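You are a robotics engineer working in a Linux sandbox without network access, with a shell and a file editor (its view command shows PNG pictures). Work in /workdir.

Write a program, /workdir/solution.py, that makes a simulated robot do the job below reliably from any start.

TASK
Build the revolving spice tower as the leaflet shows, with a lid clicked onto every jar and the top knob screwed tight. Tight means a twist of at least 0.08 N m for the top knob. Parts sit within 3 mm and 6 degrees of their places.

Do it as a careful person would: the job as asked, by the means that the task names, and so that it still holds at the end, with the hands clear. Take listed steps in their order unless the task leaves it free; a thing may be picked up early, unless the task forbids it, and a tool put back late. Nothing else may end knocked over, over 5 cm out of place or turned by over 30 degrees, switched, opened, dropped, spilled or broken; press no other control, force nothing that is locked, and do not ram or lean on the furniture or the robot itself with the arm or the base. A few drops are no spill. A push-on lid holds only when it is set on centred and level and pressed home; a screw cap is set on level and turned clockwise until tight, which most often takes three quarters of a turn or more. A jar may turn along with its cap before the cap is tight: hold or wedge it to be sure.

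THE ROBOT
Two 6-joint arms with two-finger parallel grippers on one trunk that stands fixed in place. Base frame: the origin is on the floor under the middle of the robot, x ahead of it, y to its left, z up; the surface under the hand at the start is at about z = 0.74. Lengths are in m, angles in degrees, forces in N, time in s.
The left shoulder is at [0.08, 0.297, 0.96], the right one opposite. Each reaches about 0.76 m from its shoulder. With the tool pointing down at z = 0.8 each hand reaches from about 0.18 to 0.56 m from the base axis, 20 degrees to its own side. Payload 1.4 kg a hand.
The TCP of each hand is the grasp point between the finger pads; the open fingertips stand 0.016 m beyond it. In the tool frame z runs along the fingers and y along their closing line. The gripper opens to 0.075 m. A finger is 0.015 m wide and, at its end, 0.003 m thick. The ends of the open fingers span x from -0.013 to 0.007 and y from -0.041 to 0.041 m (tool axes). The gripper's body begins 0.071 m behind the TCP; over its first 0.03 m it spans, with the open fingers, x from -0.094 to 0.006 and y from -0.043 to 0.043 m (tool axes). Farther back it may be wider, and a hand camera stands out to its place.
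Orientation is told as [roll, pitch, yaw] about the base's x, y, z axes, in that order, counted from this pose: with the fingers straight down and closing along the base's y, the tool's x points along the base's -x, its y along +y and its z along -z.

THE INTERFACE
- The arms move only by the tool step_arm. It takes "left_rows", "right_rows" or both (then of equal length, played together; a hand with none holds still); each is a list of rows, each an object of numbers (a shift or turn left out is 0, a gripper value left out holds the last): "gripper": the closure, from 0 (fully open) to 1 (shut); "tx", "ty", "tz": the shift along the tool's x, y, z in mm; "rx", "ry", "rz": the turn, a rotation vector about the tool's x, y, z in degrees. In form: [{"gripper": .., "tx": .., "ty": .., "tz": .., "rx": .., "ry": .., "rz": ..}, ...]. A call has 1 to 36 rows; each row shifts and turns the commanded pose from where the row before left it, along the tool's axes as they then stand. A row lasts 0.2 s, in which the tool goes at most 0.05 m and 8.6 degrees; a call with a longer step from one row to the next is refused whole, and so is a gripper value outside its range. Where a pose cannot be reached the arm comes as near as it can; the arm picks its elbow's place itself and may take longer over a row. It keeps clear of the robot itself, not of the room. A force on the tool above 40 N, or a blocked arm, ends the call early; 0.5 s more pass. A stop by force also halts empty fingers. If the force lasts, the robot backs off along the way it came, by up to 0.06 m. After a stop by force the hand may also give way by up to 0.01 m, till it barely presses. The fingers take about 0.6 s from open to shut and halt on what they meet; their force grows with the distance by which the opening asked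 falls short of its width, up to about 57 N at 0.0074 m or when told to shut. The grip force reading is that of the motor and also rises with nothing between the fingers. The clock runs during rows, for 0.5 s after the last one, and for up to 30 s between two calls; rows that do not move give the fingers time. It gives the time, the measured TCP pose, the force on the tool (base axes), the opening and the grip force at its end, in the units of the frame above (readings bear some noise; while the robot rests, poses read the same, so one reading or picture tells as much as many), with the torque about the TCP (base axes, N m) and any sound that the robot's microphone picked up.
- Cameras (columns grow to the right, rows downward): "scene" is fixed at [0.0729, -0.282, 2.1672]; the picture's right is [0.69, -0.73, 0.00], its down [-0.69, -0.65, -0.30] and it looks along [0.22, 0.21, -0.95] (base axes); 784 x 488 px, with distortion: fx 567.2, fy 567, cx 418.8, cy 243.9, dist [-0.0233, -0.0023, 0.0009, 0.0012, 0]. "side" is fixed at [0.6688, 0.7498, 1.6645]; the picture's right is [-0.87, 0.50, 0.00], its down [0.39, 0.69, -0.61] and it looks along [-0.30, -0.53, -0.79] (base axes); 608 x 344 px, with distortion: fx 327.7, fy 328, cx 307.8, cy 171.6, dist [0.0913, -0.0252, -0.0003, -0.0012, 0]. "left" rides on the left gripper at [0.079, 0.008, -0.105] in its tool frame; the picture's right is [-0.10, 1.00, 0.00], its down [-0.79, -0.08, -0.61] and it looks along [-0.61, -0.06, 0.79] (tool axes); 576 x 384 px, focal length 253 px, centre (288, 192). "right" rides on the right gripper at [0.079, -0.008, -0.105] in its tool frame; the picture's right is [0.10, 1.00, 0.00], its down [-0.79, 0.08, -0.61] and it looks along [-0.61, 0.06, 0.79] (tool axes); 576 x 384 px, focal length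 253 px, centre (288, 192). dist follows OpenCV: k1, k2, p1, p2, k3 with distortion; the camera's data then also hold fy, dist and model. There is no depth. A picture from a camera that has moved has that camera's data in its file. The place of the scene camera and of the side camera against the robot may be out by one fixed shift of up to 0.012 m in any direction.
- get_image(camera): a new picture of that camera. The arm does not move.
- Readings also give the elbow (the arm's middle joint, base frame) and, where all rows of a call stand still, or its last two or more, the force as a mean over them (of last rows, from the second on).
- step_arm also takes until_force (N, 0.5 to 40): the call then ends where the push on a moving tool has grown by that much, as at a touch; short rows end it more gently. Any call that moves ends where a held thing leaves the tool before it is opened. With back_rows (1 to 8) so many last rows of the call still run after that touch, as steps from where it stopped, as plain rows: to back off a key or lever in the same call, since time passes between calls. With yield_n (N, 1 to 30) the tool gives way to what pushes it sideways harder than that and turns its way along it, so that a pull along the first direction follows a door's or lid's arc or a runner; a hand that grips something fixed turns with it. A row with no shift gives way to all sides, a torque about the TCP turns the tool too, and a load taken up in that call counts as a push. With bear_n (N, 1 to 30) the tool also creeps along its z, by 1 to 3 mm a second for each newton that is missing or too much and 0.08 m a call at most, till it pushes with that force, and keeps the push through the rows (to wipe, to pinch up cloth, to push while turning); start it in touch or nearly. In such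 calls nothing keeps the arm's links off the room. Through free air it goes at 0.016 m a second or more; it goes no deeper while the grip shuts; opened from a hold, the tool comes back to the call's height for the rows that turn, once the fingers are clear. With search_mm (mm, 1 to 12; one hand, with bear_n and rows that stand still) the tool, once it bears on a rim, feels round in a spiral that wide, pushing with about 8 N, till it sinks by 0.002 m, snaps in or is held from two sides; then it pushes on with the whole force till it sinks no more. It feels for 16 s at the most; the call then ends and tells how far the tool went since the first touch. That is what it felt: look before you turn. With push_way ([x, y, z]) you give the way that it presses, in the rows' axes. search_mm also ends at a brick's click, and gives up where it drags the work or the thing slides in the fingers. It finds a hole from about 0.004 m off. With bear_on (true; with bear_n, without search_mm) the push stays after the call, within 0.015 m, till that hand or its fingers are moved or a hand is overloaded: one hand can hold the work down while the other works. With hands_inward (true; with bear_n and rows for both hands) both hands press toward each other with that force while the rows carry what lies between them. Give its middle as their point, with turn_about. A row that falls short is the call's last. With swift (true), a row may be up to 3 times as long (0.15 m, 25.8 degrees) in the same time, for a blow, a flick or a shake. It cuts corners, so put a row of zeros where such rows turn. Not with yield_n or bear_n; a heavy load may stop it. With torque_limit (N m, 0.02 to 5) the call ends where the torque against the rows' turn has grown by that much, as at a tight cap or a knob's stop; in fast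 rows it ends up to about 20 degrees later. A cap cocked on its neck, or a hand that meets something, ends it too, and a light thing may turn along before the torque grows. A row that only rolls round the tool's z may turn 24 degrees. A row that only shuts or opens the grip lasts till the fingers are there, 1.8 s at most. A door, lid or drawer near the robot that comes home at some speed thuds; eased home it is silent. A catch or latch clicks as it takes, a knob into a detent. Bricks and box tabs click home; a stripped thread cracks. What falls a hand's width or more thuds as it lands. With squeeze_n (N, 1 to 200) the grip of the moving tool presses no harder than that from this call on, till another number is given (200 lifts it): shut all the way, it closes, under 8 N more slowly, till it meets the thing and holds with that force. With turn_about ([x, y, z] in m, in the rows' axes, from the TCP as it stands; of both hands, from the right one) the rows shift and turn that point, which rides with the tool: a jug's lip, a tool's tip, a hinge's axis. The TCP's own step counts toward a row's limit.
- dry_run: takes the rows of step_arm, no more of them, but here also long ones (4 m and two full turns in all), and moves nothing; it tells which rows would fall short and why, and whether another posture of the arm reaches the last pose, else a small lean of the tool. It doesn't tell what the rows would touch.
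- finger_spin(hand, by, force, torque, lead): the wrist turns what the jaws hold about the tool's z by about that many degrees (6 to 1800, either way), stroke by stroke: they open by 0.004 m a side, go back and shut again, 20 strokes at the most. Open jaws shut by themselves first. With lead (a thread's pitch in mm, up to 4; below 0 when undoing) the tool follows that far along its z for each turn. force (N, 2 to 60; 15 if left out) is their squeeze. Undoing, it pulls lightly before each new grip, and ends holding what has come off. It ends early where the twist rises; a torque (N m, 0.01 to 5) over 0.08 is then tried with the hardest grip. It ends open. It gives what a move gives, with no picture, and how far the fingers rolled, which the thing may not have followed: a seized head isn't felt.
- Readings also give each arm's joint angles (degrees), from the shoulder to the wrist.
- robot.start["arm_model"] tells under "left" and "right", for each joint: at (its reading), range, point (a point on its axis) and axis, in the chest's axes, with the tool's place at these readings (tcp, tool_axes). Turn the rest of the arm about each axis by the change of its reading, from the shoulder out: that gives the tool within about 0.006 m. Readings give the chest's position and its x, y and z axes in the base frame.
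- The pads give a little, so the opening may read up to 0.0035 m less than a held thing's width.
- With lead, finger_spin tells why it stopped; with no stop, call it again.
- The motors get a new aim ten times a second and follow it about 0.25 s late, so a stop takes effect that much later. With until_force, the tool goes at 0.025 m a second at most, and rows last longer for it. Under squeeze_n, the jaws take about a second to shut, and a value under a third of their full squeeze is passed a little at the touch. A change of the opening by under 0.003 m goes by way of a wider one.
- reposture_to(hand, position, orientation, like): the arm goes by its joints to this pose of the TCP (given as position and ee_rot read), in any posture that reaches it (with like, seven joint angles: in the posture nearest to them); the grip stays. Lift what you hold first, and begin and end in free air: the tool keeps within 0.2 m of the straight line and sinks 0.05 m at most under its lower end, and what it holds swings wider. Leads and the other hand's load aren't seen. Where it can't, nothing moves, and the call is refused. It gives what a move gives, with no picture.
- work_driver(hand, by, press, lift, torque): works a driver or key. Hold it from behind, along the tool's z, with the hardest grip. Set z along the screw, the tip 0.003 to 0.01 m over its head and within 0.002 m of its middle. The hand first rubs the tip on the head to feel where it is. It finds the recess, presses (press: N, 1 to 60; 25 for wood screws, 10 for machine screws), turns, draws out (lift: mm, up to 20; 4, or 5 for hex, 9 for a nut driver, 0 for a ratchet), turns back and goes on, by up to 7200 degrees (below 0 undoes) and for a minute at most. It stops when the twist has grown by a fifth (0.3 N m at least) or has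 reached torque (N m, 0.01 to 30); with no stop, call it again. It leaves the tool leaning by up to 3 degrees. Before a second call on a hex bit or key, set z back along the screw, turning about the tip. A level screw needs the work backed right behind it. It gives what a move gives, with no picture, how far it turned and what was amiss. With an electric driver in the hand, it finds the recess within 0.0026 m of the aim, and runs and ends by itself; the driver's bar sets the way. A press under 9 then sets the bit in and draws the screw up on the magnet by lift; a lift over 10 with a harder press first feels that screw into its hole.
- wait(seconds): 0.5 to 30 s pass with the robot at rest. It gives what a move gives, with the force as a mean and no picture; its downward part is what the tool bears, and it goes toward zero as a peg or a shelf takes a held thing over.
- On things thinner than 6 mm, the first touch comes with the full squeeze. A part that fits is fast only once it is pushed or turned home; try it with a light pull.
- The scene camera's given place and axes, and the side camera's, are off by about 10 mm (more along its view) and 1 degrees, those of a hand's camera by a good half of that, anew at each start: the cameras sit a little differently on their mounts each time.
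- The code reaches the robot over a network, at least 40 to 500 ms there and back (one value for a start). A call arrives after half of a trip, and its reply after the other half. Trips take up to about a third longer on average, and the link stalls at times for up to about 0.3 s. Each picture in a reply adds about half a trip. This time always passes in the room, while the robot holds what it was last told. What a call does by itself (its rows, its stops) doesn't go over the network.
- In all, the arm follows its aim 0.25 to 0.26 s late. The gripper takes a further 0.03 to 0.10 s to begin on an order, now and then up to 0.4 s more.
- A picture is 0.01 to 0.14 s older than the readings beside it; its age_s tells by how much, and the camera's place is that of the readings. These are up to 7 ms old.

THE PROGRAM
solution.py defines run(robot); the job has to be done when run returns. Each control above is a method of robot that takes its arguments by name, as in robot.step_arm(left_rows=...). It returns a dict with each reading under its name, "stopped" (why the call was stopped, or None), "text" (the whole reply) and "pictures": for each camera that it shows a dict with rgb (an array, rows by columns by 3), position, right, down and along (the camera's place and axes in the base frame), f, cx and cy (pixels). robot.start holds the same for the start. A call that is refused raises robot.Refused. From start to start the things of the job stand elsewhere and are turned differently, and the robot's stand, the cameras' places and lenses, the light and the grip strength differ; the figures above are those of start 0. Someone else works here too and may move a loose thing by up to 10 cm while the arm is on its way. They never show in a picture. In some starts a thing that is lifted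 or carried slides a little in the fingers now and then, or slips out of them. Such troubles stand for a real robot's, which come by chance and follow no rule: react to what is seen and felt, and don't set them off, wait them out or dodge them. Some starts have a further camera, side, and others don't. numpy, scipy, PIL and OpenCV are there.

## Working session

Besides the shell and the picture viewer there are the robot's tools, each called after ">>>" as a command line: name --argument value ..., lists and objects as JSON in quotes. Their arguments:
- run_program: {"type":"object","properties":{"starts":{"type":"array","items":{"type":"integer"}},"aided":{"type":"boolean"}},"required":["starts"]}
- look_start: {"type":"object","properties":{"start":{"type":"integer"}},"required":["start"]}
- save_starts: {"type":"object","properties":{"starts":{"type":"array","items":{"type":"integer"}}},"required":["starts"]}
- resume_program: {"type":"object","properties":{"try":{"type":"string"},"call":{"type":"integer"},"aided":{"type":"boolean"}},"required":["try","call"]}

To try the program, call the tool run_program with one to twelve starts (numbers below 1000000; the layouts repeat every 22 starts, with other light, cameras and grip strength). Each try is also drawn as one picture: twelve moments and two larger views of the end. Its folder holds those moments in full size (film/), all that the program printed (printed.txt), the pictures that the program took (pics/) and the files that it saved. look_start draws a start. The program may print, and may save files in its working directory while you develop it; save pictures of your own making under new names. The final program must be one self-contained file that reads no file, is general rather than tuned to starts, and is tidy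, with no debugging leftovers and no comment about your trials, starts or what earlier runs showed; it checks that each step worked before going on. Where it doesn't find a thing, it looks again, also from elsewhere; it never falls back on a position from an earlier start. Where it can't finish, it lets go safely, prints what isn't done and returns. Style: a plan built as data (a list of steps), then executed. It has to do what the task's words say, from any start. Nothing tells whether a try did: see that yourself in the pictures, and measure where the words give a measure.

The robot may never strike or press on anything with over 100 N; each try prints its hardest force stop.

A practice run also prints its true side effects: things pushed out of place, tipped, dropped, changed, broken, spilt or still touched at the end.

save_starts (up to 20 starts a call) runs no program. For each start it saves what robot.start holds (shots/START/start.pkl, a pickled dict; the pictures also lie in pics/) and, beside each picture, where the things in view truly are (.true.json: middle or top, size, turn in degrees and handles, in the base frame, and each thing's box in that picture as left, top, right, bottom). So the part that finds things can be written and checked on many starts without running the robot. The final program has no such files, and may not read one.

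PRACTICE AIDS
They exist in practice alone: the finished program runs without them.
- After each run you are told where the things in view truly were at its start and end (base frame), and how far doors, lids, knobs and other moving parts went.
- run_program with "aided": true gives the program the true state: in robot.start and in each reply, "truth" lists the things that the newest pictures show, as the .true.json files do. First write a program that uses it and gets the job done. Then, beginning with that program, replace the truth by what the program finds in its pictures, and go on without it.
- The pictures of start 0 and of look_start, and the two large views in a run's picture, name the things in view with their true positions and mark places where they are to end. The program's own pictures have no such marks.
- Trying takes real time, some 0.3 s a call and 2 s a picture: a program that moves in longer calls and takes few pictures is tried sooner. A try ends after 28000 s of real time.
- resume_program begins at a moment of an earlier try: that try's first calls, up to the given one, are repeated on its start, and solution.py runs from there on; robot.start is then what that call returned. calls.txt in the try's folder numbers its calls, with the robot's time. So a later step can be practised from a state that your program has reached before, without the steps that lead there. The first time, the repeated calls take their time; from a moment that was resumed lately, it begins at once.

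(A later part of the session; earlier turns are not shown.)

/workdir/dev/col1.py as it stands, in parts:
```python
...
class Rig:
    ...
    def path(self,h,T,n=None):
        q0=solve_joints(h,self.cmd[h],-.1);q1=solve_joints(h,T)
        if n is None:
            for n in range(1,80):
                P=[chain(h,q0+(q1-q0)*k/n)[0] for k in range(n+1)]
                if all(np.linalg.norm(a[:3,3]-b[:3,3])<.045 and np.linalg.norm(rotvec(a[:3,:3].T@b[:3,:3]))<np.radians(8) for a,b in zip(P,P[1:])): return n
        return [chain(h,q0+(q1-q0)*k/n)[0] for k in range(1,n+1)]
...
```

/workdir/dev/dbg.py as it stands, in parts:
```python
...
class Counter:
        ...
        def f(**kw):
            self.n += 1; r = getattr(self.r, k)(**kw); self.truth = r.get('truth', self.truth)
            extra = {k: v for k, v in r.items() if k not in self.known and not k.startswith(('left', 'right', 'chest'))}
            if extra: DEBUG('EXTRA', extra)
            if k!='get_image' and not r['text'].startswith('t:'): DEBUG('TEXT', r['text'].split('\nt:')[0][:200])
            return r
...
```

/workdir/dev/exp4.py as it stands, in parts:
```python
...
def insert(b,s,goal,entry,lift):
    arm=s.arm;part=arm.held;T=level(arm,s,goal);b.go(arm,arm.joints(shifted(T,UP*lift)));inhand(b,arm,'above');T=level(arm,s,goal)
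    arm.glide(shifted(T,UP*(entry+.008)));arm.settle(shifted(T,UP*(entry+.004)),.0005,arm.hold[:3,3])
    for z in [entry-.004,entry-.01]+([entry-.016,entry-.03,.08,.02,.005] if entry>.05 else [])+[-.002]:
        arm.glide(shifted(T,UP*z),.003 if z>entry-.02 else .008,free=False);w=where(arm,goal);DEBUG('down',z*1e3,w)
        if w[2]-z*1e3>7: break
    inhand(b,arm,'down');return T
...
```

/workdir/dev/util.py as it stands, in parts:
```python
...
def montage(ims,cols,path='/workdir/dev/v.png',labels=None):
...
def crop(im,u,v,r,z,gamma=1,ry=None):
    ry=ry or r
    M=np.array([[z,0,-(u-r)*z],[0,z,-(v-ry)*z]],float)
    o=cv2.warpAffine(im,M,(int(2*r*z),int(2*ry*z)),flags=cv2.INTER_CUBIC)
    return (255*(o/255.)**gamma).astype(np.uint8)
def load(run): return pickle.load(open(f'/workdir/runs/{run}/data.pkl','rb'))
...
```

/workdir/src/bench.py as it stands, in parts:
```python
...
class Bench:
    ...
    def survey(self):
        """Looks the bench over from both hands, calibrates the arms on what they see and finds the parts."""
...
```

```bash
cd /workdir/runs; for s in 24 22 26; do echo == $s; cat 007_start$s/log.txt | cut -c1-260; done; ls 007_start24
```

```text
== 24
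9 EXTRA {'taken': ''}
12 EXTRA {'taken': ''}
15 EXTRA {'taken': ''}
18 EXTRA {'taken': ''}
20 EXTRA {'taken': ''}
23 EXTRA {'taken': ''}
26 EXTRA {'taken': ''}
28 EXTRA {'taken': ''}
31 EXTRA {'taken': ''}
40 EXTRA {'taken': ''}
43 EXTRA {'taken': ''}
45 EXTRA {'taken': ''}
48 EXTRA {'taken': ''}
51 EXTRA {'taken': ''}
54 EXTRA {'taken': ''}
57 EXTRA {'taken': ''}
59 EXTRA {'taken': ''}
66 survey 17 21 0.335 0.747
66 saved survey call 39
66 plan right 52.0 1.452
97 EXTRA {'taken': ''}
97 hover large carousel 0.782 [ 0.44 -0.25  0.32]
107 settle [[-0.7, -0.0, -6.4], [-2.4, -0.7, -1.9], [0.5, 0.3, 1.9], [0.4, 0.4, 1.2], [0.3, -0.5, -1.3], [-0.0, 0.4, 2.2]]
108 gap 48.8 51.2 [-1.01 -0.21  0.49 -3.49  3.22  3.14]
110 EXTRA {'taken': ''}
110 inhand lift 0.588 [-3.2  -0.65 -0.32] [ 0.28  0.29 -2.23]
110 saved held call 53
114 EXTRA {'taken': ''}
114 inhand above 0.834 [5.09 1.34 0.22] [-0.61 -1.18 -0.58]
122 settle [[1.7, -0.3, -1.7], [-0.6, -0.6, -1.4], [0.6, 1.5, 1.5], [1.2, -0.8, 0.2], [-1.3, 0.7, -1.1], [-0.0, 0.7, -0.2]]
124 down 164.0 [ -0.43   1.49 166.42]
126 down 158.0 [ -0.2   -0.38 159.68]
127 down 152.0 [  0.19   1.35 155.04]
128 down 138.0 [  2.24   0.14 143.36]
131 down 80.0 [ 2.25  1.25 85.89]
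133 down 20.0 [ 2.45 -0.36 25.17]
135 down 5.0 [ 2.49  1.88 10.89]
136 down -2.0 [3.33 0.26 8.51]
136 EXTRA {'taken': ''}
136 inhand down 0.588 [ 1.23  0.66 -1.11] [0.57 0.64 0.29]
141 EXTRA {'taken': ''}
141   truth spice tower foot [0.569, 0.034, 0.838] -109.0 0 [0.749, 0.927]
141   truth large carousel [0.569, 0.034, 0.782] -105.0 0 [0.767, 0.797]
144 EXTRA {'taken': ''}
144 0.705 [ 2.69  1.8  16.62]
144 saved car call 77
144 plan left 40.0 0.472 3
161 EXTRA {'taken': ''}
161 hover large jar 0.764 [-0.26 -0.58  1.09]
166 settle [[1.8, -2.3, -8.1], [0.5, -1.1, 3.5], [-0.1, 0.2, 0.8]]
167 gap 42.5 50.8 [ 0.82 -0.68  2.39  4.24 -2.12 -4.  ]
169 EXTRA {'taken': ''}
169 inhand lift 0.648 [-1.28 -0.22 -0.78] [-0.28 -0.02  0.  ]
173 EXTRA {'taken': ''}
173 inhand above 0.807 [0. 0. 0.] [0. 0. 0.]
183 settle [[0.2, -1.3, -6.0], [0.8, -1.0, 1.2], [0.6, -1.1, 0.9], [0.3, 1.5, 0.6], [0.3, 1.7, 0.1], [2.3, 0.4, 1.4]]
185 down 7.0 [ 3.15 -0.43 15.4 ]
185 EXTRA {'taken': ''}
185 inhand down 0.883 [-1.84  0.09  2.59] [-0.04 -5.01 -0.05]
188 EXTRA {'taken': ''}
188   truth large carousel [0.569, 0.034, 0.782] -107.0 0 [0.767, 0.797]
188   truth large spice jar [0.542, 0.075, 0.804] 40.0 19 [0.767, 0.84]
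188 saved jar call 102
188 plan left 36.0 0.741
196 EXTRA {'taken': ''}
196 hover red lid 0.911 [-1.27 -0.41  1.36]
203 settle [[0.2, 0.5, -6.1], [-0.4, -0.7, 0.8], [1.6, 0.2, 0.3], [-1.3, -0.3, -1.2], [0.1, 0.2, 0.1]]
204 gap 44.4 51.2 [-0.01  0.05 -0.   -1.29 -0.17 -4.2 ]
206 EXTRA {'taken': ''}
206 inhand lift 0.894 [-4.27  0.19  2.1 ] [-0.15  0.86  0.  ]
210 EXTRA {'taken': ''}
210 inhand above 0.0 [0. 0. 0.] [0. 0. 0.]
219 settle [[-0.4, -2.0, -5.5], [-0.6, -1.0, -0.4], [0.3, -1.0, -0.6], [0.1, -1.0, -1.1], [-1.4, -0.1, -0.9], [-1.0, -0.1, -0.7]]
220 down 6.5 [ 1.82  0.18 14.98]
220 EXTRA {'taken': ''}
220 inhand down 0.793 [0. 0. 0.] [0. 0. 0.]
220 saved lid call 124
222 press 2 [ 1.89  0.15 15.12] [-1.2, 1.9, 4.5]
223 EXTRA {'taken': ''}
223 inhand pressed 0.793 [0. 0. 0.] [0. 0. 0.]
226 EXTRA {'taken': ''}
226   truth large carousel [0.569, 0.033, 0.782] -107.0 0 [0.767, 0.797]
226   truth large spice jar [0.548, 0.073, 0.798] 36.0 0 [0.771, 0.826]
226   truth large spice jar lid [0.557, 0.074, 0.828] -15.0 22 [0.811, 0.845]
== 22
12 EXTRA {'taken': ''}
16 EXTRA {'taken': ''}
20 EXTRA {'taken': ''}
23 EXTRA {'taken': ''}
27 EXTRA {'taken': ''}
31 EXTRA {'taken': ''}
34 EXTRA {'taken': ''}
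38 EXTRA {'taken': ''}
41 EXTRA {'taken': ''}
51 EXTRA {'taken': ''}
55 EXTRA {'taken': ''}
58 EXTRA {'taken': ''}
62 EXTRA {'taken': ''}
66 EXTRA {'taken': ''}
70 EXTRA {'taken': ''}
73 EXTRA {'taken': ''}
76 EXTRA {'taken': ''}
84 survey 17 21 0.257 0.738
84 saved survey call 39
84 plan right 52.0 1.511
118 EXTRA {'taken': ''}
118 hover large carousel 0.767 [-0.68 -0.43  0.29]
124 settle [[1.5, -0.2, -6.6], [1.2, -0.3, 0.7], [-0.5, 0.1, -0.2]]
126 gap 49.0 57.1 [ 0.35  0.02 -0.51  0.71  1.36  0.67]
128 EXTRA {'taken': ''}
128 inhand lift 0.592 [1.04 0.61 0.24] [ 0.63 -0.24  0.44]
128 saved held call 49
132 EXTRA {'taken': ''}
132 inhand above 0.689 [-2.15 -1.06 -2.07] [-1.1   2.49 -0.7 ]
143 settle [[1.7, 0.8, -1.5], [2.1, -0.2, -0.7], [-1.1, 1.8, 1.0], [-2.5, 1.1, -0.2], [-1.0, 0.4, -1.6], [1.5, -1.2, -0.7]]
145 down 164.0 [ -0.67   0.9  162.76]
147 down 158.0 [ -0.17   1.23 157.48]
148 down 152.0 [  0.28   0.24 154.9 ]
150 down 138.0 [  4.41  -0.22 156.78]
150 EXTRA {'taken': ''}
150 inhand down 0.603 [ 0.41  0.25 -0.82] [0.61 0.55 0.01]
152 EXTRA {'heard': 'thud'}
154 EXTRA {'taken': ''}
154   truth spice tower foot [0.49, 0.09, 0.838] -90.0 0 [0.749, 0.927]
154   truth large carousel [0.49, 0.09, 0.782] 9.0 0 [0.767, 0.797]
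158 EXTRA {'taken': ''}
158 0.064 [  2.88   2.78 167.51]
158 saved car call 69
158 plan left 24.0 0.308 8
179 EXTRA {'taken': ''}
179 hover large jar 0.805 [-0.55 -0.2   0.42]
185 settle [[-0.4, -0.2, -9.8], [-0.3, -0.8, -0.2], [0.5, -0.4, 0.6]]
187 gap 42.8 56.5 [ 1.5  -0.79  0.23 -0.71  1.66 -3.64]
190 EXTRA {'taken': ''}
190 inhand lift 0.706 [-0.57 -0.01 -0.05] [ 0.12 -0.6  -0.  ]
194 EXTRA {'taken': ''}
194 inhand above 0.721 [0. 0. 0.] [0. 0. 0.]
206 settle [[1.1, 0.2, -4.5], [-0.1, -1.0, -0.0], [-0.3, 0.8, -0.3], [-0.3, -0.2, 0.8], [0.4, -0.4, -0.2], [-1.6, 1.6, -2.7]]
208 down 7.0 [0.85 0.13 7.5 ]
210 down 1.0 [ 0.03 -0.72  1.77]
212 down -2.0 [ 0.09 -0.12 -0.79]
212 EXTRA {'taken': ''}
212 inhand down 0.0 [0. 0. 0.] [0. 0. 0.]
213 EXTRA {'heard': 'thud'}
217 EXTRA {'taken': ''}
217   truth large carousel [0.491, 0.09, 0.782] 13.0 0 [0.767, 0.797]
217   truth large spice jar [0.452, 0.115, 0.798] -47.0 0 [0.771, 0.826]
217 saved jar call 96
217 plan left 24.0 0.638
227 EXTRA {'taken': ''}
227 hover red lid 0.907 [-0.74 -0.81  0.63]
232 settle [[-0.8, 0.7, -5.6], [0.4, 0.7, 1.2], [0.2, 0.6, 0.7]]
234 gap 44.6 57.5 [0.33 1.33 1.07 4.62 1.47 0.18]
236 EXTRA {'taken': ''}
236 inhand lift 0.774 [-0.85  0.02 -0.66] [-0.05 -0.64  0.  ]
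243 EXTRA {'taken': ''}
243 inhand above 0.0 [0. 0. 0.] [0. 0. 0.]
254 settle [[0.4, -0.8, -3.2], [-0.4, -0.1, -2.1], [-0.2, -0.7, 1.3], [0.8, 0.3, -0.1], [-1.2, 0.1, -0.4], [0.9, 0.6, -0.1]]
255 down 6.5 [-0.61  0.16  7.23]
257 down 0.5 [-0.29 -0.18  3.7 ]
259 down -2.0 [-0.44 -0.01  0.3 ]
259 EXTRA {'taken': ''}
259 inhand down 0.0 [0. 0. 0.] [0. 0. 0.]
259 saved lid call 118
261 press 2 [-3.   -0.02 -0.68] [-0.8, 0.3, -1.3]
262 press 4 [-7.14  0.48 -3.04] [0.2, -0.2, 0.8]
264 press 7 [-12.77  -0.5  -11.1 ] [1.5, -0.6, 2.3]
265 EXTRA {'taken': ''}
265 inhand pressed 0.832 [ 0.6  -0.1  -0.28] [ 0.42 -0.87 -0.03]
267 EXTRA {'heard': 'thud'}
270 EXTRA {'taken': ''}
270   truth large carousel [0.491, 0.09, 0.782] 13.0 0 [0.767, 0.797]
270   truth large spice jar [0.452, 0.115, 0.798] -47.0 0 [0.771, 0.826]
270   truth large spice jar lid [0.46, 0.164, 0.771] -16.0 127 [0.741, 0.801]
== 26
0 Traceback (most recent call last):
  File "solution.py", line 1571, in run
    b.survey();SAVE(b,'survey')
    ~~~~~~~~^^
  File "solution.py", line 1457, in survey
    arm.synchronise(0.02)
    ~~~~~~~~~~~~~~~^^^^^^
  File "solution.py", line 1088, in synchronise
    self.link.call("reposture_to", hand=self.hand, position=T[:3, 3].tolist(), orientation=turn.tolist(),
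    ~~~~~~~~~~~~~~^^^^^^^^^^^^^^^^^^^^^^^^^^^^^^^^^^^^^^^^^^^^^^^^^^^^^^^^^^^^^^^^^^^^^^^^^^^^^^^^^^^^^^^
                   like=np.insert(np.degrees(self.aim), 2, 0).tolist())
                   ^^^^^^^^^^^^^^^^^^^^^^^^^^^^^^^^^^^^^^^^^^^^^^^^^^^^
  File "solution.py", line 1042, in call
    raise Trouble(f"the robot refused a move: {refusal}") from None
<run_path>.Trouble: the robot refused a move: it found no way there; nothing moved

calls.txt
car.pkl
film
film.png
held.pkl
jar.pkl
lid.pkl
log.txt
pics
printed.txt
s0110_lift.jpg
s0114_above.jpg
s0136_down.jpg
s0144_car.jpg
s0169_lift.jpg
s0173_above.jpg
s0185_down.jpg
s0206_lift.jpg
s0210_above.jpg
s0220_down.jpg
s0223_pressed.jpg
solution.py
survey.pkl
```

```bash
cd /workdir; cat dev/util.py; sed -n 1,110p src/survey.py; for s in 31 23 32; do echo == $s; grep -v "EXTRA {'taken" runs/007_start$s/log.txt | cut -c1-200; done
```

```text
import sys,pickle,glob,json,numpy as np,cv2
sys.path.insert(0,'/workdir/src')
from PIL import Image
np.set_printoptions(precision=3,suppress=True,linewidth=220)
def montage(ims,cols,path='/workdir/dev/v.png',labels=None):
    h=max(i.shape[0] for i in ims);w=max(i.shape[1] for i in ims)
    rows=(len(ims)+cols-1)//cols
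    W=np.zeros((rows*h,cols*w,3),np.uint8)
    for k,i in enumerate(ims):
        i=np.ascontiguousarray(np.clip(i,0,255).astype(np.uint8))
        if i.ndim==2:i=np.dstack([i]*3)
        i=i.copy()
        if labels: cv2.putText(i,str(labels[k]),(3,13),0,0.45,(0,255,0),1)
        W[(k//cols)*h:(k//cols)*h+i.shape[0],(k%cols)*w:(k%cols)*w+i.shape[1]]=i
    Image.fromarray(W).save(path)
def crop(im,u,v,r,z,gamma=1,ry=None):
    ry=ry or r
    M=np.array([[z,0,-(u-r)*z],[0,z,-(v-ry)*z]],float)
    o=cv2.warpAffine(im,M,(int(2*r*z),int(2*ry*z)),flags=cv2.INTER_CUBIC)
    return (255*(o/255.)**gamma).astype(np.uint8)
def load(run): return pickle.load(open(f'/workdir/runs/{run}/data.pkl','rb'))
def plot(series,w=520,h=300,title='',ylim=None):
    im=np.full((h,w,3),255,np.uint8);cols=[(0,0,0),(220,0,0),(0,150,0),(0,0,220),(200,120,0),(160,0,160),(0,160,160)]
    ys=np.concatenate([s[1] for s in series]);xs=np.concatenate([s[0] for s in series]);lo,hi=ylim or (ys.min(),ys.max()+1e-9)
    f=lambda x,y:(int(35+(x-xs.min())/(np.ptp(xs)+1e-9)*(w-45)),int(h-10-(y-lo)/(hi-lo)*(h-30)))
    for y in np.linspace(lo,hi,5): cv2.line(im,f(xs.min(),y),f(xs.max(),y),(225,225,225));cv2.putText(im,'%.1f'%y,(0,f(0,y)[1]),0,.35,(0,0,0))
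    for k,(x,y) in enumerate(series):
        P=[f(a,b) for a,b in zip(x,y)];cv2.polylines(im,[np.array(P)],False,cols[k%7],1,cv2.LINE_AA)
        for p in P:cv2.circle(im,p,2,cols[k%7],-1)
    cv2.putText(im,title,(40,12),0,.45,(0,0,0));return im

# ---------------------------------------------------------------- making all cameras agree

FIRM = 1e-5


class Mat:
    """The grey mat; T is the middle of its top."""

    HALF = np.array([0.15, 0.38])

    def __init__(self, T):
        self.T = T

    def edges(self, view):
        eye = apply(inverse(self.T), view.eye)
        corners = np.array([(1, -1, 0), (-1, -1, 0), (-1, 1, 0), (1, 1, 0)]) * (*self.HALF, 0)
        points, tangents = [], []
        for a, b in zip(corners, np.roll(corners, -1, 0)):
            from_outside = np.cross(b - a, eye - a)[2] > 0
            points.append(np.linspace(a, b, 42)[1:-1] + from_outside * UP * (TABLE_Z - MAT_Z))
            tangents.append(np.tile(unit(b - a), (40, 1)))
        return np.vstack(points), np.vstack(tangents), np.full(160, RIM), np.float32(TINTS["mat"])

    def in_sight(self, view):
        return True

    def beyond(self, points):
        local = (np.asarray(points)[..., :2] - self.T[:2, 3]) @ self.T[:2, :2]
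        return np.abs(local) - self.HALF, np.sign(local)

    def depth(self, points):
        """How far the points lie inside the mat's sides."""
        return -self.beyond(points)[0].max(-1)

    def outward(self, point):
        """The level direction that leads from the mat to a point near its edge."""
        beyond, sign = self.beyond(point)
        return self.T[:3, :2] @ unit(sign * (np.maximum(beyond, 0) + 1e-6 * (beyond == beyond.max())))


class Sighting:
    """Points of a thing, and the lines (pixel place and normal) on which a view shows them."""

    def __init__(self, view, thing, points, uv, normals, noise):
        self.view, self.thing, self.points, self.uv, self.normals, self.noise = view, thing, points, uv, normals, noise

    def misses(self):
        """The misses in pixels, and how they grow with a nudge of the camera and of the thing."""
        points = apply(self.thing.T, self.points)
        slope = self.view.slopes(points, self.normals)
        return (((self.view.project(points) - self.uv) * self.normals).sum(1),
                -np.hstack([slope, np.cross(points - self.view.eye, slope)]),
                np.hstack([slope, np.cross(points - self.thing.T[:3, 3], slope)]))


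def open_edges(view, thing, others):
    """The edges of a thing that nothing hides: points, pixel places, normals, kinds and tint."""
    points, tangents, kinds, tint = thing.edges(view)
    world = apply(thing.T, points)
    uv, normals = view.normals(world, tangents @ thing.T[:3, :3].T)
    keep = view.shows(uv)
    rays = unit(world - view.eye)
    for other in others:
        if other is not thing and keep.any():
            near = np.linalg.norm(np.cross(rays, other.middle - view.eye), axis=1) < other.shape.radius + other.shape.height / 2
            if near.any():
                keep[near] &= ~hidden(other.shape, other.T, world[near], view.eye, MM)
    return points[keep], uv[keep], normals[keep], kinds[keep], tint


def sight(view, thing, others, reach):
    """Finds a thing's edges within reach pixels of where they are expected; None if too few show."""
    if not thing.in_sight(view):
        return None
    points, uv, normals, kinds, tint = open_edges(view, thing, others)
    if len(points) < 8:
        return None
    offset, contrast = find_edges(view, uv, normals, kinds, tint, reach)
    keep = contrast > 4
    if keep.sum() < 8:
        return None
    noise = np.hypot(0.4, 6 / contrast[keep]) * max(1.0, keep.sum() / 40) ** 0.25
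    return Sighting(view, thing, points[keep], (uv + offset[:, None] * normals)[keep], normals[keep], noise)


def lid_blobs(view):
    """The shape and pixel place of every whole blob with a lid's colour and size."""
    found = []
    for shape in (LARGE_LID, SMALL_LID):
        mask = (colour_share(view.image, shape.colour) > 0.5).astype(np.uint8)
        mask = cv2.morphologyEx(mask, cv2.MORPH_OPEN, np.ones((3, 3)))
        for contour in cv2.findContours(mask, cv2.RETR_EXTERNAL, cv2.CHAIN_APPROX_NONE)[0]:
            uv = contour[:, 0].astype(float)
            if len(uv) < 20 or not view.shows(uv).all() or (view.rays(uv)[:, 2] > -0.45).any():
                continue
            flat = view.on_plane(uv, MAT_Z + 0.004)[:, :2].astype(np.float32)
            middle, sides, _ = cv2.minAreaRect(flat / MM)
            sides = np.array(sides) * MM / (2 * shape.radius)
            if sides.min() > 0.75 and sides.max() < 1.6 and cv2.contourArea(flat) > 1.9 * shape.radius ** 2:
                found.append((shape, view.project([middle[0] * MM, middle[1] * MM, MAT_Z + 0.004])))
    return found


def find_mat(view):
    """The grey mat, from the overhead view."""
    step = 0.003
    xs, ys = np.arange(0.1, 0.85, step), np.arange(-0.75, 0.75, step)
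    uv = view.project(grid(xs, ys, [MAT_Z]).reshape(len(xs), len(ys), 3))
    warm = cv2.GaussianBlur(warmth(sample(view.image, uv)), (0, 0), 1)
== 31
72 survey 17 20 0.289 0.774
72 saved survey call 39
72 plan right 52.0 1.598
100 hover large carousel 0.789 [ 0.85  1.25 -0.03]
106 settle [[-1.9, 1.3, -9.7], [-1.3, 0.6, 0.1], [0.2, 0.6, -0.1]]
107 gap 49.0 50.0 [-0.04  0.41 -0.57  1.28  2.2   2.74]
110 inhand lift 0.766 [-2.08 -0.47  1.61] [ 0.18 -0.44 -1.3 ]
110 saved held call 49
114 inhand above 0.745 [-0.67 -0.34  0.48] [-0.7  -0.14 -1.  ]
124 settle [[0.4, -1.0, -3.0], [-0.1, 0.4, -1.7], [-0.4, 0.7, 0.4], [0.8, 0.6, 2.2], [-1.2, 0.5, 0.8], [-0.4, 0.8, -1.6]]
125 down 164.0 [ -1.9   -0.45 162.12]
127 down 158.0 [ -1.33  -0.21 155.81]
128 down 152.0 [ -1.05  -0.04 154.8 ]
130 down 138.0 [  5.12  -1.01 157.38]
130 inhand down 0.702 [-1.1  -0.14 -0.05] [ 0.05  0.13 -0.85]
131 EXTRA {'heard': 'thud'}
134   truth spice tower foot [0.54, 0.04, 0.838] -90.0 0 [0.749, 0.927]
134   truth large carousel [0.54, 0.04, 0.782] -103.0 0 [0.767, 0.797]
136 0.021 [  3.74   1.48 167.53]
136 saved car call 69
136 plan left 32.0 0.373 8
156 hover large jar 0.805 [-0.99 -0.26  0.95]
161 settle [[-0.1, -0.2, -9.0], [-0.8, -0.2, -0.5], [0.0, 0.8, 0.4]]
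163 gap 42.5 50.4 [ 0.03  0.98 -0.1  -0.68 -0.53 -0.09]
165 inhand lift 0.627 [ 1.11  0.01 -0.2 ] [ 0.1  -0.82  0.  ]
169 inhand above 0.0 [0. 0. 0.] [0. 0. 0.]
174 settle [[1.2, -1.6, -5.9], [-0.2, -0.3, -0.4]]
175 down 7.0 [0.21 1.07 6.44]
176 down 1.0 [-0.35  1.25  1.  ]
178 down -2.0 [ 0.19  0.28 -1.56]
178 inhand down 0.0 [0. 0. 0.] [0. 0. 0.]
179 EXTRA {'heard': 'thud'}
180 EXTRA {'heard': 'thud'}
182   truth large carousel [0.54, 0.04, 0.782] -104.0 0 [0.767, 0.797]
182 saved jar call 91
182 plan left 28.0 0.695
191 hover red lid 0.914 [-0.86  0.81  0.66]
196 settle [[1.9, 2.2, -5.5], [1.5, -0.5, 1.0], [-0.1, 0.2, -0.3]]
198 gap 44.5 49.9 [ 1.39 -0.88  0.47 -3.73 -6.15  2.58]
200 inhand lift 0.804 [ 0.4  -0.03 -0.54] [-0.04 -0.92 -0.  ]
204 inhand above 0.0 [0. 0. 0.] [0. 0. 0.]
214 settle [[1.1, -1.4, -2.6], [0.6, -0.7, 1.3], [-0.6, 0.6, 1.4], [-0.4, -1.0, -1.4], [0.4, 0.2, -1.7], [-0.9, 0.3, -4.4]]
215 down 6.5 [-0.26  0.72  5.79]
216 down 0.5 [-0.62 -0.67  3.49]
218 down -2.0 [-0.88  0.    3.18]
218 inhand down 0.0 [0. 0. 0.] [0. 0. 0.]
218 saved lid call 113
219 press 2 [-5.4   0.45  1.29] [0.1, -0.3, 0.2]
221 press 4 [-7.84  0.26 -2.38] [1.8, -0.9, 1.5]
222 press 7 [-16.15  -0.15 -16.52] [2.7, -2.0, 2.5]
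224 inhand pressed 0.0 [0. 0. 0.] [0. 0. 0.]
225 EXTRA {'heard': 'thud'}
228   truth large carousel [0.54, 0.04, 0.782] -104.0 0 [0.767, 0.797]
== 23
70 survey 17 21 0.279 0.677
70 saved survey call 39
70 plan left 36.0 1.69
97 hover large carousel 0.813 [-0.09 -0.8   0.39]
100 settle [[-0.2, -1.3, -8.6], [-0.7, 0.2, 0.2]]
102 gap 49.0 51.5 [-0.88  0.25 -1.1   2.06  3.88  0.71]
104 inhand lift 0.599 [1.5  0.08 0.27] [ 0.63  0.13 -0.02]
104 saved held call 47
110 inhand above 0.852 [ 0.12 -0.02  2.32] [ 0.42 -1.6   0.84]
119 settle [[-0.1, -0.6, -4.1], [-0.9, 0.1, 0.1], [-0.0, -0.3, 2.2], [0.2, -0.9, -1.6], [-0.8, -0.1, -2.6], [0.9, -0.4, 0.9]]
120 down 164.0 [ -0.12   1.18 164.04]
122 down 158.0 [ -0.93   0.25 156.74]
123 down 152.0 [  0.17   0.06 151.79]
124 down 138.0 [  0.37  -0.74 137.67]
126 down 80.0 [  2.54  -0.94 124.49]
126 inhand down 0.835 [0. 0. 0.] [0. 0. 0.]
128 EXTRA {'heard': 'thud'}
131   truth spice tower foot [0.49, 0.089, 0.838] -89.0 0 [0.749, 0.927]
131   truth large carousel [0.49, 0.089, 0.782] 5.0 0 [0.767, 0.797]
134 0.009 [  2.02  -1.56 134.32]
134 saved car call 68
134 plan left 20.0 0.272 8
147 hover large jar 0.846 [0.56 0.91 0.31]
157 settle [[-1.1, 0.8, -8.4], [-1.1, 0.6, -0.9], [-0.7, -0.5, -0.2], [0.8, 1.0, 1.3], [0.8, -0.4, 0.4], [1.7, -0.6, 0.3]]
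159 gap 42.8 51.3 [ 0.52  0.2  -0.19 -1.64 -0.8  -0.38]
161 inhand lift 0.795 [-0.51 -0.02  0.89] [ 0.17 -0.8   0.01]
166 inhand above 0.627 [ 0.09  0.03 -0.54] [ 0.62  1.5  -0.01]
176 settle [[3.5, -1.7, -3.4], [-2.5, 2.4, -3.7], [0.5, 1.0, 1.8], [1.4, -0.2, 0.1], [-0.8, 0.7, -0.1], [0.8, -1.7, 2.0]]
178 down 7.0 [-0.21 -0.21  6.94]
179 down 1.0 [-1.54  0.21  1.1 ]
180 down -2.0 [-0.56 -0.23 -0.85]
180 inhand down 0.403 [-4.38 -0.94  1.22] [-1.96  0.5   0.02]
181 EXTRA {'heard': 'thud'}
184   truth large carousel [0.49, 0.089, 0.782] 5.0 0 [0.767, 0.797]
184   truth large spice jar [0.465, 0.13, 0.803] 77.0 57 [0.766, 0.84]
184 saved jar call 98
184 plan left 16.0 0.56
193 hover red lid 0.909 [-0.21  0.27  0.42]
196 settle [[-1.4, 1.5, -6.8], [0.1, 0.6, 0.6]]
198 gap 44.6 52.4 [-0.17  0.11 -0.    3.45  2.94 -2.04]
200 inhand lift 0.713 [ 1.2  -0.11 -0.8 ] [-0.26 -0.89 -0.  ]
205 inhand above 0.853 [-0.14  0.01  0.47] [ 0.07 -0.59 -0.  ]
214 settle [[-2.1, -0.7, -7.5], [-0.5, -1.2, 0.6], [0.8, -0.5, 2.4], [-1.9, 1.6, -3.4], [2.2, -0.6, -0.7], [0.1, 1.2, 0.8]]
216 down 6.5 [-0.91 -0.32  4.43]
217 down 0.5 [-0.94 -0.95  0.51]
218 down -2.0 [-1.09  0.26 -1.18]
218 inhand down 0.839 [ 0.29  0.03 -0.8 ] [-0.1   0.9   0.01]
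218 saved lid call 119
219 press 2 [-3.07 -1.16 -3.59] [-3.7, 1.2, -1.4]
220 press 4 [-4.92 -1.45 -6.12] [0.9, 0.3, 1.5]
222 press 7 [ -9.51  -0.55 -15.25] [-1.1, 0.0, -0.3]
223 inhand pressed 0.848 [ 0.59 -0.08 -1.44] [-0.11  1.16  0.01]
227   truth large carousel [0.49, 0.089, 0.782] 5.0 0 [0.767, 0.797]
227   truth large spice jar [0.465, 0.13, 0.803] 78.0 58 [0.766, 0.839]
== 32
67 survey 17 21 0.263 0.759
67 saved survey call 39
67 plan left 36.0 1.753
94 hover large carousel 0.856 [ 1.08 -0.04  0.46]
102 settle [[0.5, 0.8, -6.2], [1.1, -0.2, 0.4], [0.3, 0.4, 1.7], [0.2, -0.9, 0.6], [-0.3, -0.2, -0.7]]
103 gap 48.8 55.2 [ 1.85 -0.57  1.81 -5.21 -4.83 -0.83]
105 inhand lift 0.679 [ 0.23  0.49 -0.99] [ 0.38 -0.05  0.75]
105 saved held call 50
111 inhand above 0.781 [-0.62  0.71  1.02] [ 0.7  -0.56  0.45]
119 settle [[-0.0, -1.6, -3.9], [-0.0, 0.1, -0.9], [-0.0, 0.6, 1.7], [0.6, -0.6, -0.3], [-0.9, 0.6, -1.8], [-1.7, 0.4, 0.7]]
121 down 164.0 [ -1.56   0.99 164.2 ]
122 down 158.0 [ -1.96   0.56 158.72]
124 down 152.0 [ -1.22   2.   154.21]
125 down 138.0 [ -0.94   0.16 141.37]
127 down 80.0 [-0.42  1.44 82.6 ]
130 down 20.0 [-0.15  0.38 24.03]
131 down 5.0 [0.59 1.8  9.75]
132 down -2.0 [0.98 0.59 9.99]
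132 inhand down 0.782 [ 1.23 -0.83 -1.02] [-0.93  0.42 -0.49]
138   truth spice tower foot [0.44, 0.14, 0.838] -90.0 0 [0.749, 0.927]
138   truth large carousel [0.44, 0.14, 0.782] -156.0 0 [0.767, 0.797]
140 0.884 [ 0.85  0.4  19.4 ]
140 saved car call 74
140 plan left 4.0 0.213 8
153 hover large jar 0.782 [ 1.36 -0.11 -0.43]
161 settle [[2.6, -2.3, -10.2], [0.4, 0.5, 1.1], [-0.8, 0.3, -0.7], [1.3, -0.2, 0.6], [-0.9, -0.3, -0.4], [-0.6, 0.2, -0.2]]
163 gap 42.6 54.6 [-0.01 -0.39 -0.15  0.52 -0.86  0.4 ]
165 inhand lift 0.83 [ 0.38  0.11 -0.15] [-0.04 -0.08 -0.  ]
165 Traceback (most recent call last):
  File "solution.py", line 1579, in run
    pick(b,jar,r);insert(b,s,goal,.011,.08);release(b,s);TRUTH(b,'large',near=foot.place);jar.T=goal;SAVE(b,'jar')
                  ~~~~~~^^^^^^^^^^^^^^^^^^^
  File "solution.py", line 1559, in insert
    arm=s.arm;part=arm.held;T=level(arm,s,goal);b.go(arm,arm.joints(shifted(T,UP*lift)));inhand(b,arm,'above');T=level(arm,s,goal)
                                                ~~~~^^^^^^^^^^^^^^^^^^^^^^^^^^^^^^^^^^^^
  File "solution.py", line 1441, in go
    arm.travel((space or self.space(arm.held)).route(arm, q, balls))
               ~~~~~~~~~~~~~~~~~~~~~~~~~~~~~~~~~~~~~^^^^^^^^^^^^^^^
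  File "solution.py", line 1289, in route
    raise Trouble(f"there is no free way for the {arm.hand} arm")
<run_path>.Trouble: there is no free way for the left arm
```

```bash
cd /workdir; cat > dev/sn.py <<'E'
import sys;sys.path.insert(0,'/workdir/dev')
from util import *
# usage: sn.py run cols scale x0 y0 x1 y1 pattern...
run=sys.argv[1];cols=int(sys.argv[2]);sc=float(sys.argv[3]);x0,y0,x1,y1=map(int,sys.argv[4:8])
fs=[f for p in sys.argv[8:] for f in sorted(glob.glob(f'/workdir/runs/{run}/{p}'))]
montage([cv2.resize(np.array(Image.open(f).convert('RGB'))[y0:y1,x0:x1],None,fx=sc,fy=sc,interpolation=cv2.INTER_AREA if sc<1 else cv2.INTER_CUBIC) for f in fs],cols,labels=['/'.join(f.split('/')[3:])[4:] for f in fs])
E
python3 dev/sn.py 007_start24 3 .62 200 100 950 700 s0114* s0136* s0144* s0173* s0185* s0210*
```

```text
(no output)
```

View /workdir/dev/v.png

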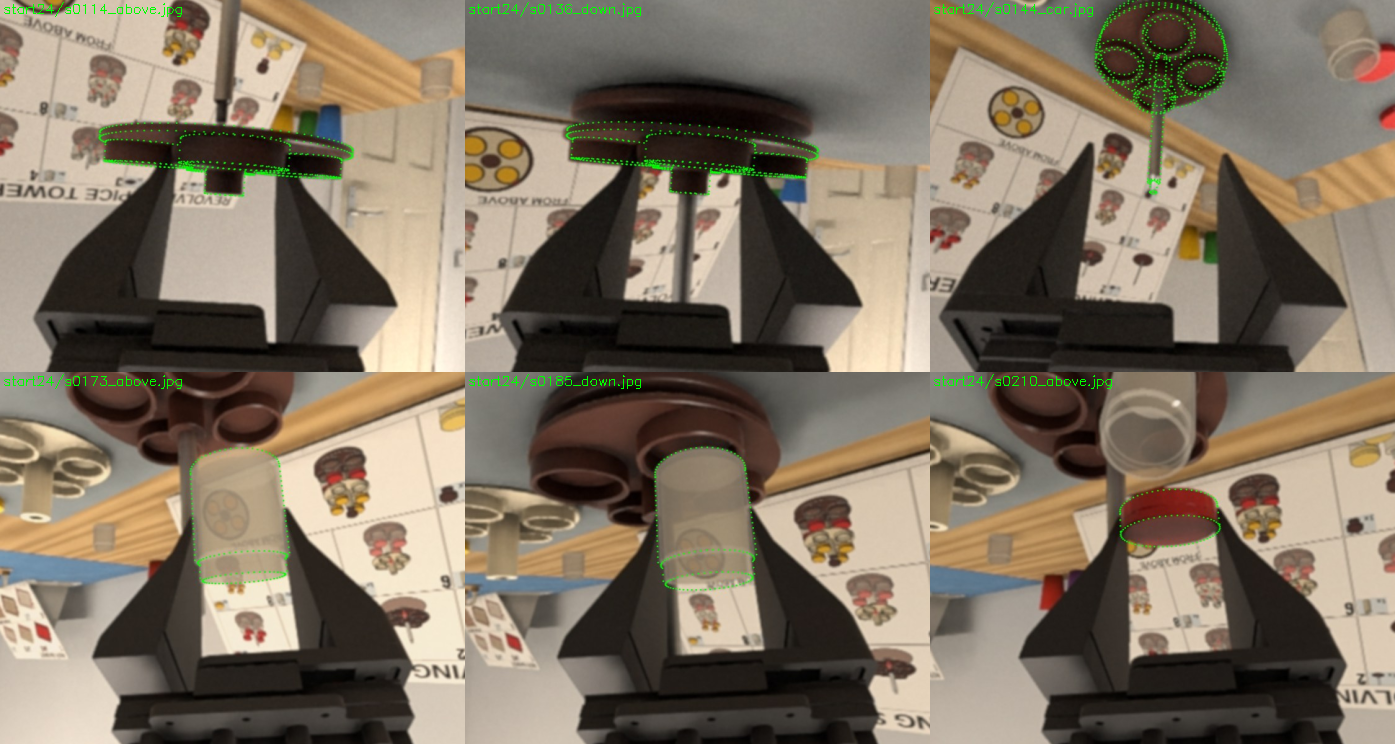

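```bash
cd /workdir; sed -n 110,250p src/survey.py; cat dev/fake.py; python3 - <<'E'
import pickle,numpy as np
st=pickle.load(open('runs/007_start31/survey.pkl','rb'))
for n,d in st['parts']: print(n,d['T'][:3,3].round(3),round(d['score'],2),end='; ')
E
```

```text
    warm = cv2.GaussianBlur(warmth(sample(view.image, uv)), (0, 0), 1)
    slope = np.hypot(*np.gradient(warm))
    best = (0, None)
    for limit in np.arange(-0.05, 0.25, 0.02):
        mask = cv2.morphologyEx(((warm < limit) & view.shows(uv)).astype(np.uint8), cv2.MORPH_OPEN, np.ones((9, 9)))
        for contour in cv2.findContours(mask, cv2.RETR_EXTERNAL, cv2.CHAIN_APPROX_NONE)[0]:
            box = cv2.minAreaRect(contour)
            short, long = np.sort(box[1]) * step
            if 0.25 < short < 0.35 and 0.65 < long < 0.85:
                corners = cv2.boxPoints(box)
                on_sides = np.mean([abs(cv2.pointPolygonTest(corners, (float(u), float(v)), True)) < 2
                                    for u, v in contour[::8, 0]])
                filled = cv2.contourArea(cv2.convexHull(contour)) / np.prod(box[1])
                sharp = np.median(slope[contour[:, 0, 1], contour[:, 0, 0]])
                best = max(best, (on_sides * sharp * filled ** 4, corners), key=lambda b: b[0])
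    if best[1] is None:
        return None
    corners = best[1][:, ::-1] * step + (xs[0], ys[0])
    long = max(corners[1] - corners[0], corners[2] - corners[1], key=np.linalg.norm)
    return Mat(pose(rot_z(-math.atan(long[0] / long[1])), (*corners.mean(0), MAT_Z)))


class Survey:
    """Adjusts the arms' calibrations, the cameras and the things seen until all pictures agree."""

    FIXED_CAMERA = np.array([0.012] * 3 + [0.018] * 3)
    HAND_CAMERA = np.array([0.0004] * 3 + [0.0015] * 3)

    def __init__(self, views, calibrations, mat):
        self.views, self.calibrations, self.mat = views, calibrations, mat

    def expected(self, view):
        """Where the calibration puts a hand's camera, and how that moves with each of its values."""
        cal = self.calibrations[view.camera]
        T = cal.tool(view.q, view.drive) @ cal.mount
        moves = [difference(cal.tool(view.q, view.drive, cal.values + step) @ cal.mount, T)
                 for step in 1e-5 * np.eye(len(cal.values))]
        return T, np.array(moves).T / 1e-5

    def match_lids(self, hand, lids):
        """Pairs the lid blobs in a hand's views with the lids, as one error of the arm best explains."""
        pairs, spread = [], self.calibrations[hand].SPREAD
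        for view in (v for v in self.views if v.camera == hand):
            by_values = self.expected(view)[1] * spread
            for number, (shape, uv) in enumerate(lid_blobs(view)):
                for lid in (l for l in lids if l.shape is shape):
                    seen = Sighting(view, lid, np.tile(UP * shape.height / 2, (2, 1)), uv, np.eye(2), 1.5)
                    miss, by_camera, by_lid = seen.misses()
                    x, y = lid.place[:2] - (0.45, 0)
                    by_scene = by_lid[:, :2] @ [[0.03, 0, -0.02 * y, 0.02 * x], [0, 0.03, 0.02 * x, 0.02 * y]]
                    pairs.append((seen, (id(view), number), miss, np.hstack([by_camera @ by_values, by_scene])))
        if not pairs:
            return []
        misses, slopes = np.array([p[2] for p in pairs]), np.array([p[3] for p in pairs])
        same_blob = np.array([[a[1] == b[1] for a in pairs] for b in pairs])
        best = (0, [])
        for first in range(len(pairs)):
            error, cover = np.zeros(slopes.shape[2]), np.eye(slopes.shape[2])
            left, chosen, merit = np.ones(len(pairs), bool), [], 0
            while left.any():
                miss = misses + slopes @ error
                doubt = np.linalg.inv(slopes @ cover @ slopes.transpose(0, 2, 1) + 4.0 ** 2 * np.eye(2))
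                surprise = np.where(left, np.einsum("ni,nij,nj->n", miss, doubt, miss), np.inf)
                k = surprise.argmin() if chosen else first
                if surprise[k] > 12:
                    break
                gain = cover @ slopes[k].T @ doubt[k]
                error, cover = error - gain @ miss[k], cover - gain @ slopes[k] @ cover
                chosen.append(pairs[k][0])
                merit += 12 - surprise[k]
                left &= ~same_blob[k]
            best = max(best, (merit, chosen), key=lambda b: b[0])
        return best[1]

    def adjust(self, sightings, slack, tolerance, rounds=2):
        """Gauss-Newton over everything; slack tells how far each thing may be nudged in a round."""
        hands = [h for h in self.calibrations if any(v.camera == h for v in self.views)]
        slack = {**slack, self.mat: (1, 1, FIRM, FIRM, FIRM, 1)}
        items = self.views + list(slack)
        index = {id(item): np.arange(6) + 6 * k for k, item in enumerate(items)}
        width = len(Calibration.USUAL)
        index.update({h: np.arange(width) + 6 * len(items) + width * k for k, h in enumerate(hands)})
        size = 6 * len(items) + width * len(hands)
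        for _ in range(rounds):
            H, g = np.zeros((size, size)), np.zeros(size)

            def add(keys, J, miss, weight):
                at = np.concatenate([index[key] for key in keys])
                H[np.ix_(at, at)] += J.T * weight @ J
                g[at] += J.T * weight @ miss

            for seen in sightings:
                miss, by_camera, by_thing = seen.misses()
                add((id(seen.view), id(seen.thing)), np.hstack([by_camera, by_thing]), miss,
                    1 / (1 + (miss / tolerance) ** 2) / seen.noise ** 2)
            for view in self.views:
                if view.camera in hands:
                    T, by_values = self.expected(view)
                    add((id(view), view.camera), np.hstack([np.eye(6), -by_values]), difference(view.T, T),
                        self.HAND_CAMERA ** -2)
                else:
                    add((id(view),), np.eye(6), difference(view.T, view.given), self.FIXED_CAMERA ** -2)
            for hand in hands:
                cal = self.calibrations[hand]
                add((hand,), np.eye(width), cal.values - cal.USUAL, cal.SPREAD ** -2)
            for thing, loose in slack.items():
                add((id(thing),), np.eye(6), np.zeros(6), np.asarray(loose) ** -2.0)
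            step = -np.linalg.solve(H, g)
            for item in items:
                item.T = nudged(item.T, step[index[id(item)]])
            for hand in hands:
                self.calibrations[hand].values += step[index[hand]]

    def polish(self, slack, reaches):
        """Adjusts everything to the edges of the mat and of these parts."""
        for reach in reaches:
            sightings = [seen for view in self.views for thing in [*slack, self.mat]
                         if (seen := sight(view, thing, slack, reach))]
            self.adjust(sightings, slack, reach / 4)
        return sightings

    def begin(self, overhead):
        """A first calibration, on the lids and the sides of the mat."""
        lids, sightings = [], []
        for shape, uv in lid_blobs(overhead):
            lid = Part(shape, pose(None, overhead.on_plane(uv, MAT_Z + 0.003) - UP * shape.height / 2))
            lid.T[2, 3] = np.interp(self.mat.depth(lid.place), (-0.02, 0.005), (TABLE_Z, MAT_Z))
            lids.append(lid)
            sightings.append(Sighting(overhead, lid, np.tile(UP * shape.height / 2, (2, 1)), uv, np.eye(2), 0.7))
        for hand in self.calibrations:
            sightings += self.match_lids(hand, lids)
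        lids = [lid for lid in lids if sum(seen.thing is lid for seen in sightings) > 1]
        sightings = [seen for seen in sightings if seen.thing in lids]
        sightings.append(sight(overhead, self.mat, lids, 8))
        slack = {lid: (1, 1, FIRM, FIRM, FIRM, FIRM) for lid in lids}
        for tolerance in (100, 10, 3):
            self.adjust(sightings, slack, tolerance)
        for lid in lids:
            if -0.03 < self.mat.depth(lid.place) < 0.01:
                slack[lid] = (1, 1, 0.003, 0.1, 0.1, FIRM)
        return self.polish(slack, (10, 6, 4, 3))
# runs solution.py offline against a perfect kinematic robot with recorded pictures: catches slips of the pen
import sys,pickle,os;sys.path[:0]=['/workdir/dev'];os.makedirs('/tmp/fk',exist_ok=True);os.chdir('/tmp/fk');open('log.txt','w')
exec(compile(open('/workdir/solution.py').read(),'/workdir/solution.py','exec'))
class Fake:
    class Refused(Exception): pass
    def __init__(s):
        s.d=pickle.load(open('/workdir/runs/005_start22/data.pkl','rb'));s.start=s.d['start'];s.T={h:read_pose(s.start,h) for h in SIDE};s.g={h:.075 for h in SIDE};s.t=0;s.k=0
    def rep(s):
        r=dict(t=s.t,stopped=None,text='t:')
        for h,T in s.T.items():
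            r[h+'_position']=T[:3,3];r[h+'_ee_rot']=Rotation.from_matrix(T[:3,:3]@rot_y(math.pi)).as_euler('xyz',degrees=True);r[h+'_joint angles']=np.insert(np.degrees(solve_joints(h,T,-1)),2,0)
            r[h+'_finger_gap']=s.g[h];r[h+'_finger_force']=0;r[h+'_force']=[0,0,0];r[h+'_moment']=[0,0,0]
        return r
    def step_arm(s,left_rows=(),right_rows=(),**k):
        for h,rows in(('left',left_rows),('right',right_rows)):
            for w in rows:
                v=np.array([w.get(k,0) for k in('tx','ty','tz','rx','ry','rz')],float);assert np.linalg.norm(v[:3])<=50 and np.linalg.norm(v[3:])<=8.6,v
                s.T[h]=s.T[h]@pose(rot(np.radians(v[3:])),v[:3]/1e3);s.t+=.2
                if 'gripper' in w:s.g[h]=.075*(1-w['gripper'])
        s.t+=.8;return s.rep()
    def reposture_to(s,hand,position,orientation,like):
        s.T[hand]=read_pose({hand+'_position':position,hand+'_ee_rot':orientation},hand);return s.rep()
    def get_image(s,camera):
        S=[x for x in s.d['shots'] if x['cam']==camera and x['tag']!='grip'];s.k+=1;return dict(pictures={camera:S[s.k%len(S)]['pic']})
if __name__=='__main__': run(Fake());print(open('log.txt').read())
red lid [0.438 0.201 0.749] 0.93; red lid [0.736 0.388 0.74 ] 0.92; red lid [0.509 0.523 0.74 ] 0.91; red lid [0.353 0.477 0.74 ] 0.88; yellow lid [ 0.441 -0.29   0.749] 0.92; yellow lid [ 0.556 -0.291  0.749] 0.92; yellow lid [ 0.624 -0.411  0.74 ] 0.89; yellow lid [ 0.782 -0.215  0.74 ] 0.88; large carousel [0.578 0.228 0.749] 0.91; foot [0.541 0.043 0.749] 0.84; small carousel [ 0.58  -0.142  0.749] 0.87; top knob [0.362 0.138 0.749] 0.84; large jar [0.433 0.492 0.74 ] 0.87; large jar [0.549 0.373 0.749] 0.85; large jar [0.331 0.204 0.74 ] 0.84; large jar [0.378 0.38  0.749] 0.82; small jar [ 0.372 -0.389  0.74 ]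 0.82; small jar [ 0.344 -0.103  0.74 ] 0.79; small jar [ 0.473 -0.165  0.749] 0.78; small jar [ 0.34  -0.035  0.74 ] 0.77; 
```

```bash
cd /workdir; ls runs/007_start22/pics | head -70 | tr '\n' ' '; cat dev/lib.py; python3 - <<'E'
import sys;sys.path.insert(0,'dev')
from util import *
import json
ims=[]
for run,F in (('007_start22',(.49,.09,.76)),('007_start32',(.44,.14,.76)),('007_start23',(.49,.09,.76))):
  c=[]
  for f in sorted(glob.glob(f'runs/{run}/pics/*.png')):
    if 'scene' in f or 'side' in f: continue
    j=json.load(open(f[:-4]+'.json'));R=np.array([j['right'],j['down'],j['along']]);p=R@(np.array(F)-j['position'])
    u,v=p[:2]/p[2]*j['f']+(j['cx'],j['cy'])
    if p[2]>0 and 40<u<540 and 25<v<200: c.append((p[2],f,u,v))
  for d,f,u,v in sorted(c)[:2]: ims.append(crop(np.array(Image.open(f).convert('RGB')),u,v,55,3.4,.6))
montage(ims,3)
E
```

```text
000_left.json 000_left.png 000_right.json 000_right.png 000_scene.json 000_scene.png 000_side.json 000_side.png 007_scene.json 007_scene.png 009_left.json 009_left.png 012_left.json 012_left.png 014_left.json 014_left.png 017_left.json 017_left.png 019_left.json 019_left.png 022_left.json 022_left.png 024_left.json 024_left.png 027_left.json 027_left.png 031_right.json 031_right.png 034_right.json 034_right.png 036_right.json 036_right.png 039_right.json 039_right.png 041_right.json 041_right.png 044_right.json 044_right.png 046_right.json 046_right.png 049_right.json 049_right.png 057_right.json 057_right.png 065_right.json 065_right.png 067_right.json 067_right.png 081_right.json 081_right.png 086_scene.json 086_scene.png 088_right.json 088_right.png 094_left.json 094_left.png 101_left.json 101_left.png 103_left.json 103_left.png 116_left.json 116_left.png 120_scene.json 120_scene.png 123_left.json 123_left.png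 130_left.json 130_left.png 133_left.json 133_left.png from util import *
import os
for f in os.environ.get('MODS','kin shapes vision').split():
    exec(compile(open(f'/workdir/src/{f}.py').read(),f'/workdir/src/{f}.py','exec'))
NAMES={'spice tower foot':FOOT,'large carousel':LARGE_CAROUSEL,'small carousel':SMALL_CAROUSEL,'large spice jar':LARGE_JAR,'small spice jar':SMALL_JAR,'large spice jar lid':LARGE_LID,'small spice jar lid':SMALL_LID,'spacer tube':SPACER,'top knob':KNOB}
def overlay(view,things,u,v,r,z,gamma=.7,ry=None,sp=None):
    ry=ry or r
    o=crop(view.image.clip(0,255).astype(np.uint8),u,v,r,z,gamma,ry)
    for sh,T in things:
        out=outline(sh,T,view,sp or 8/z);p,s=out[0],out[2]
        for w,k in zip(view.project(apply(T,p)),s):
            w=np.clip((w-[u-r,v-ry])*z,-9999,9999); cv2.circle(o,(int(w[0]*16),int(w[1]*16)),12,(0,255,0) if k else (0,255,255),-1,cv2.LINE_AA,4)
    return o
```

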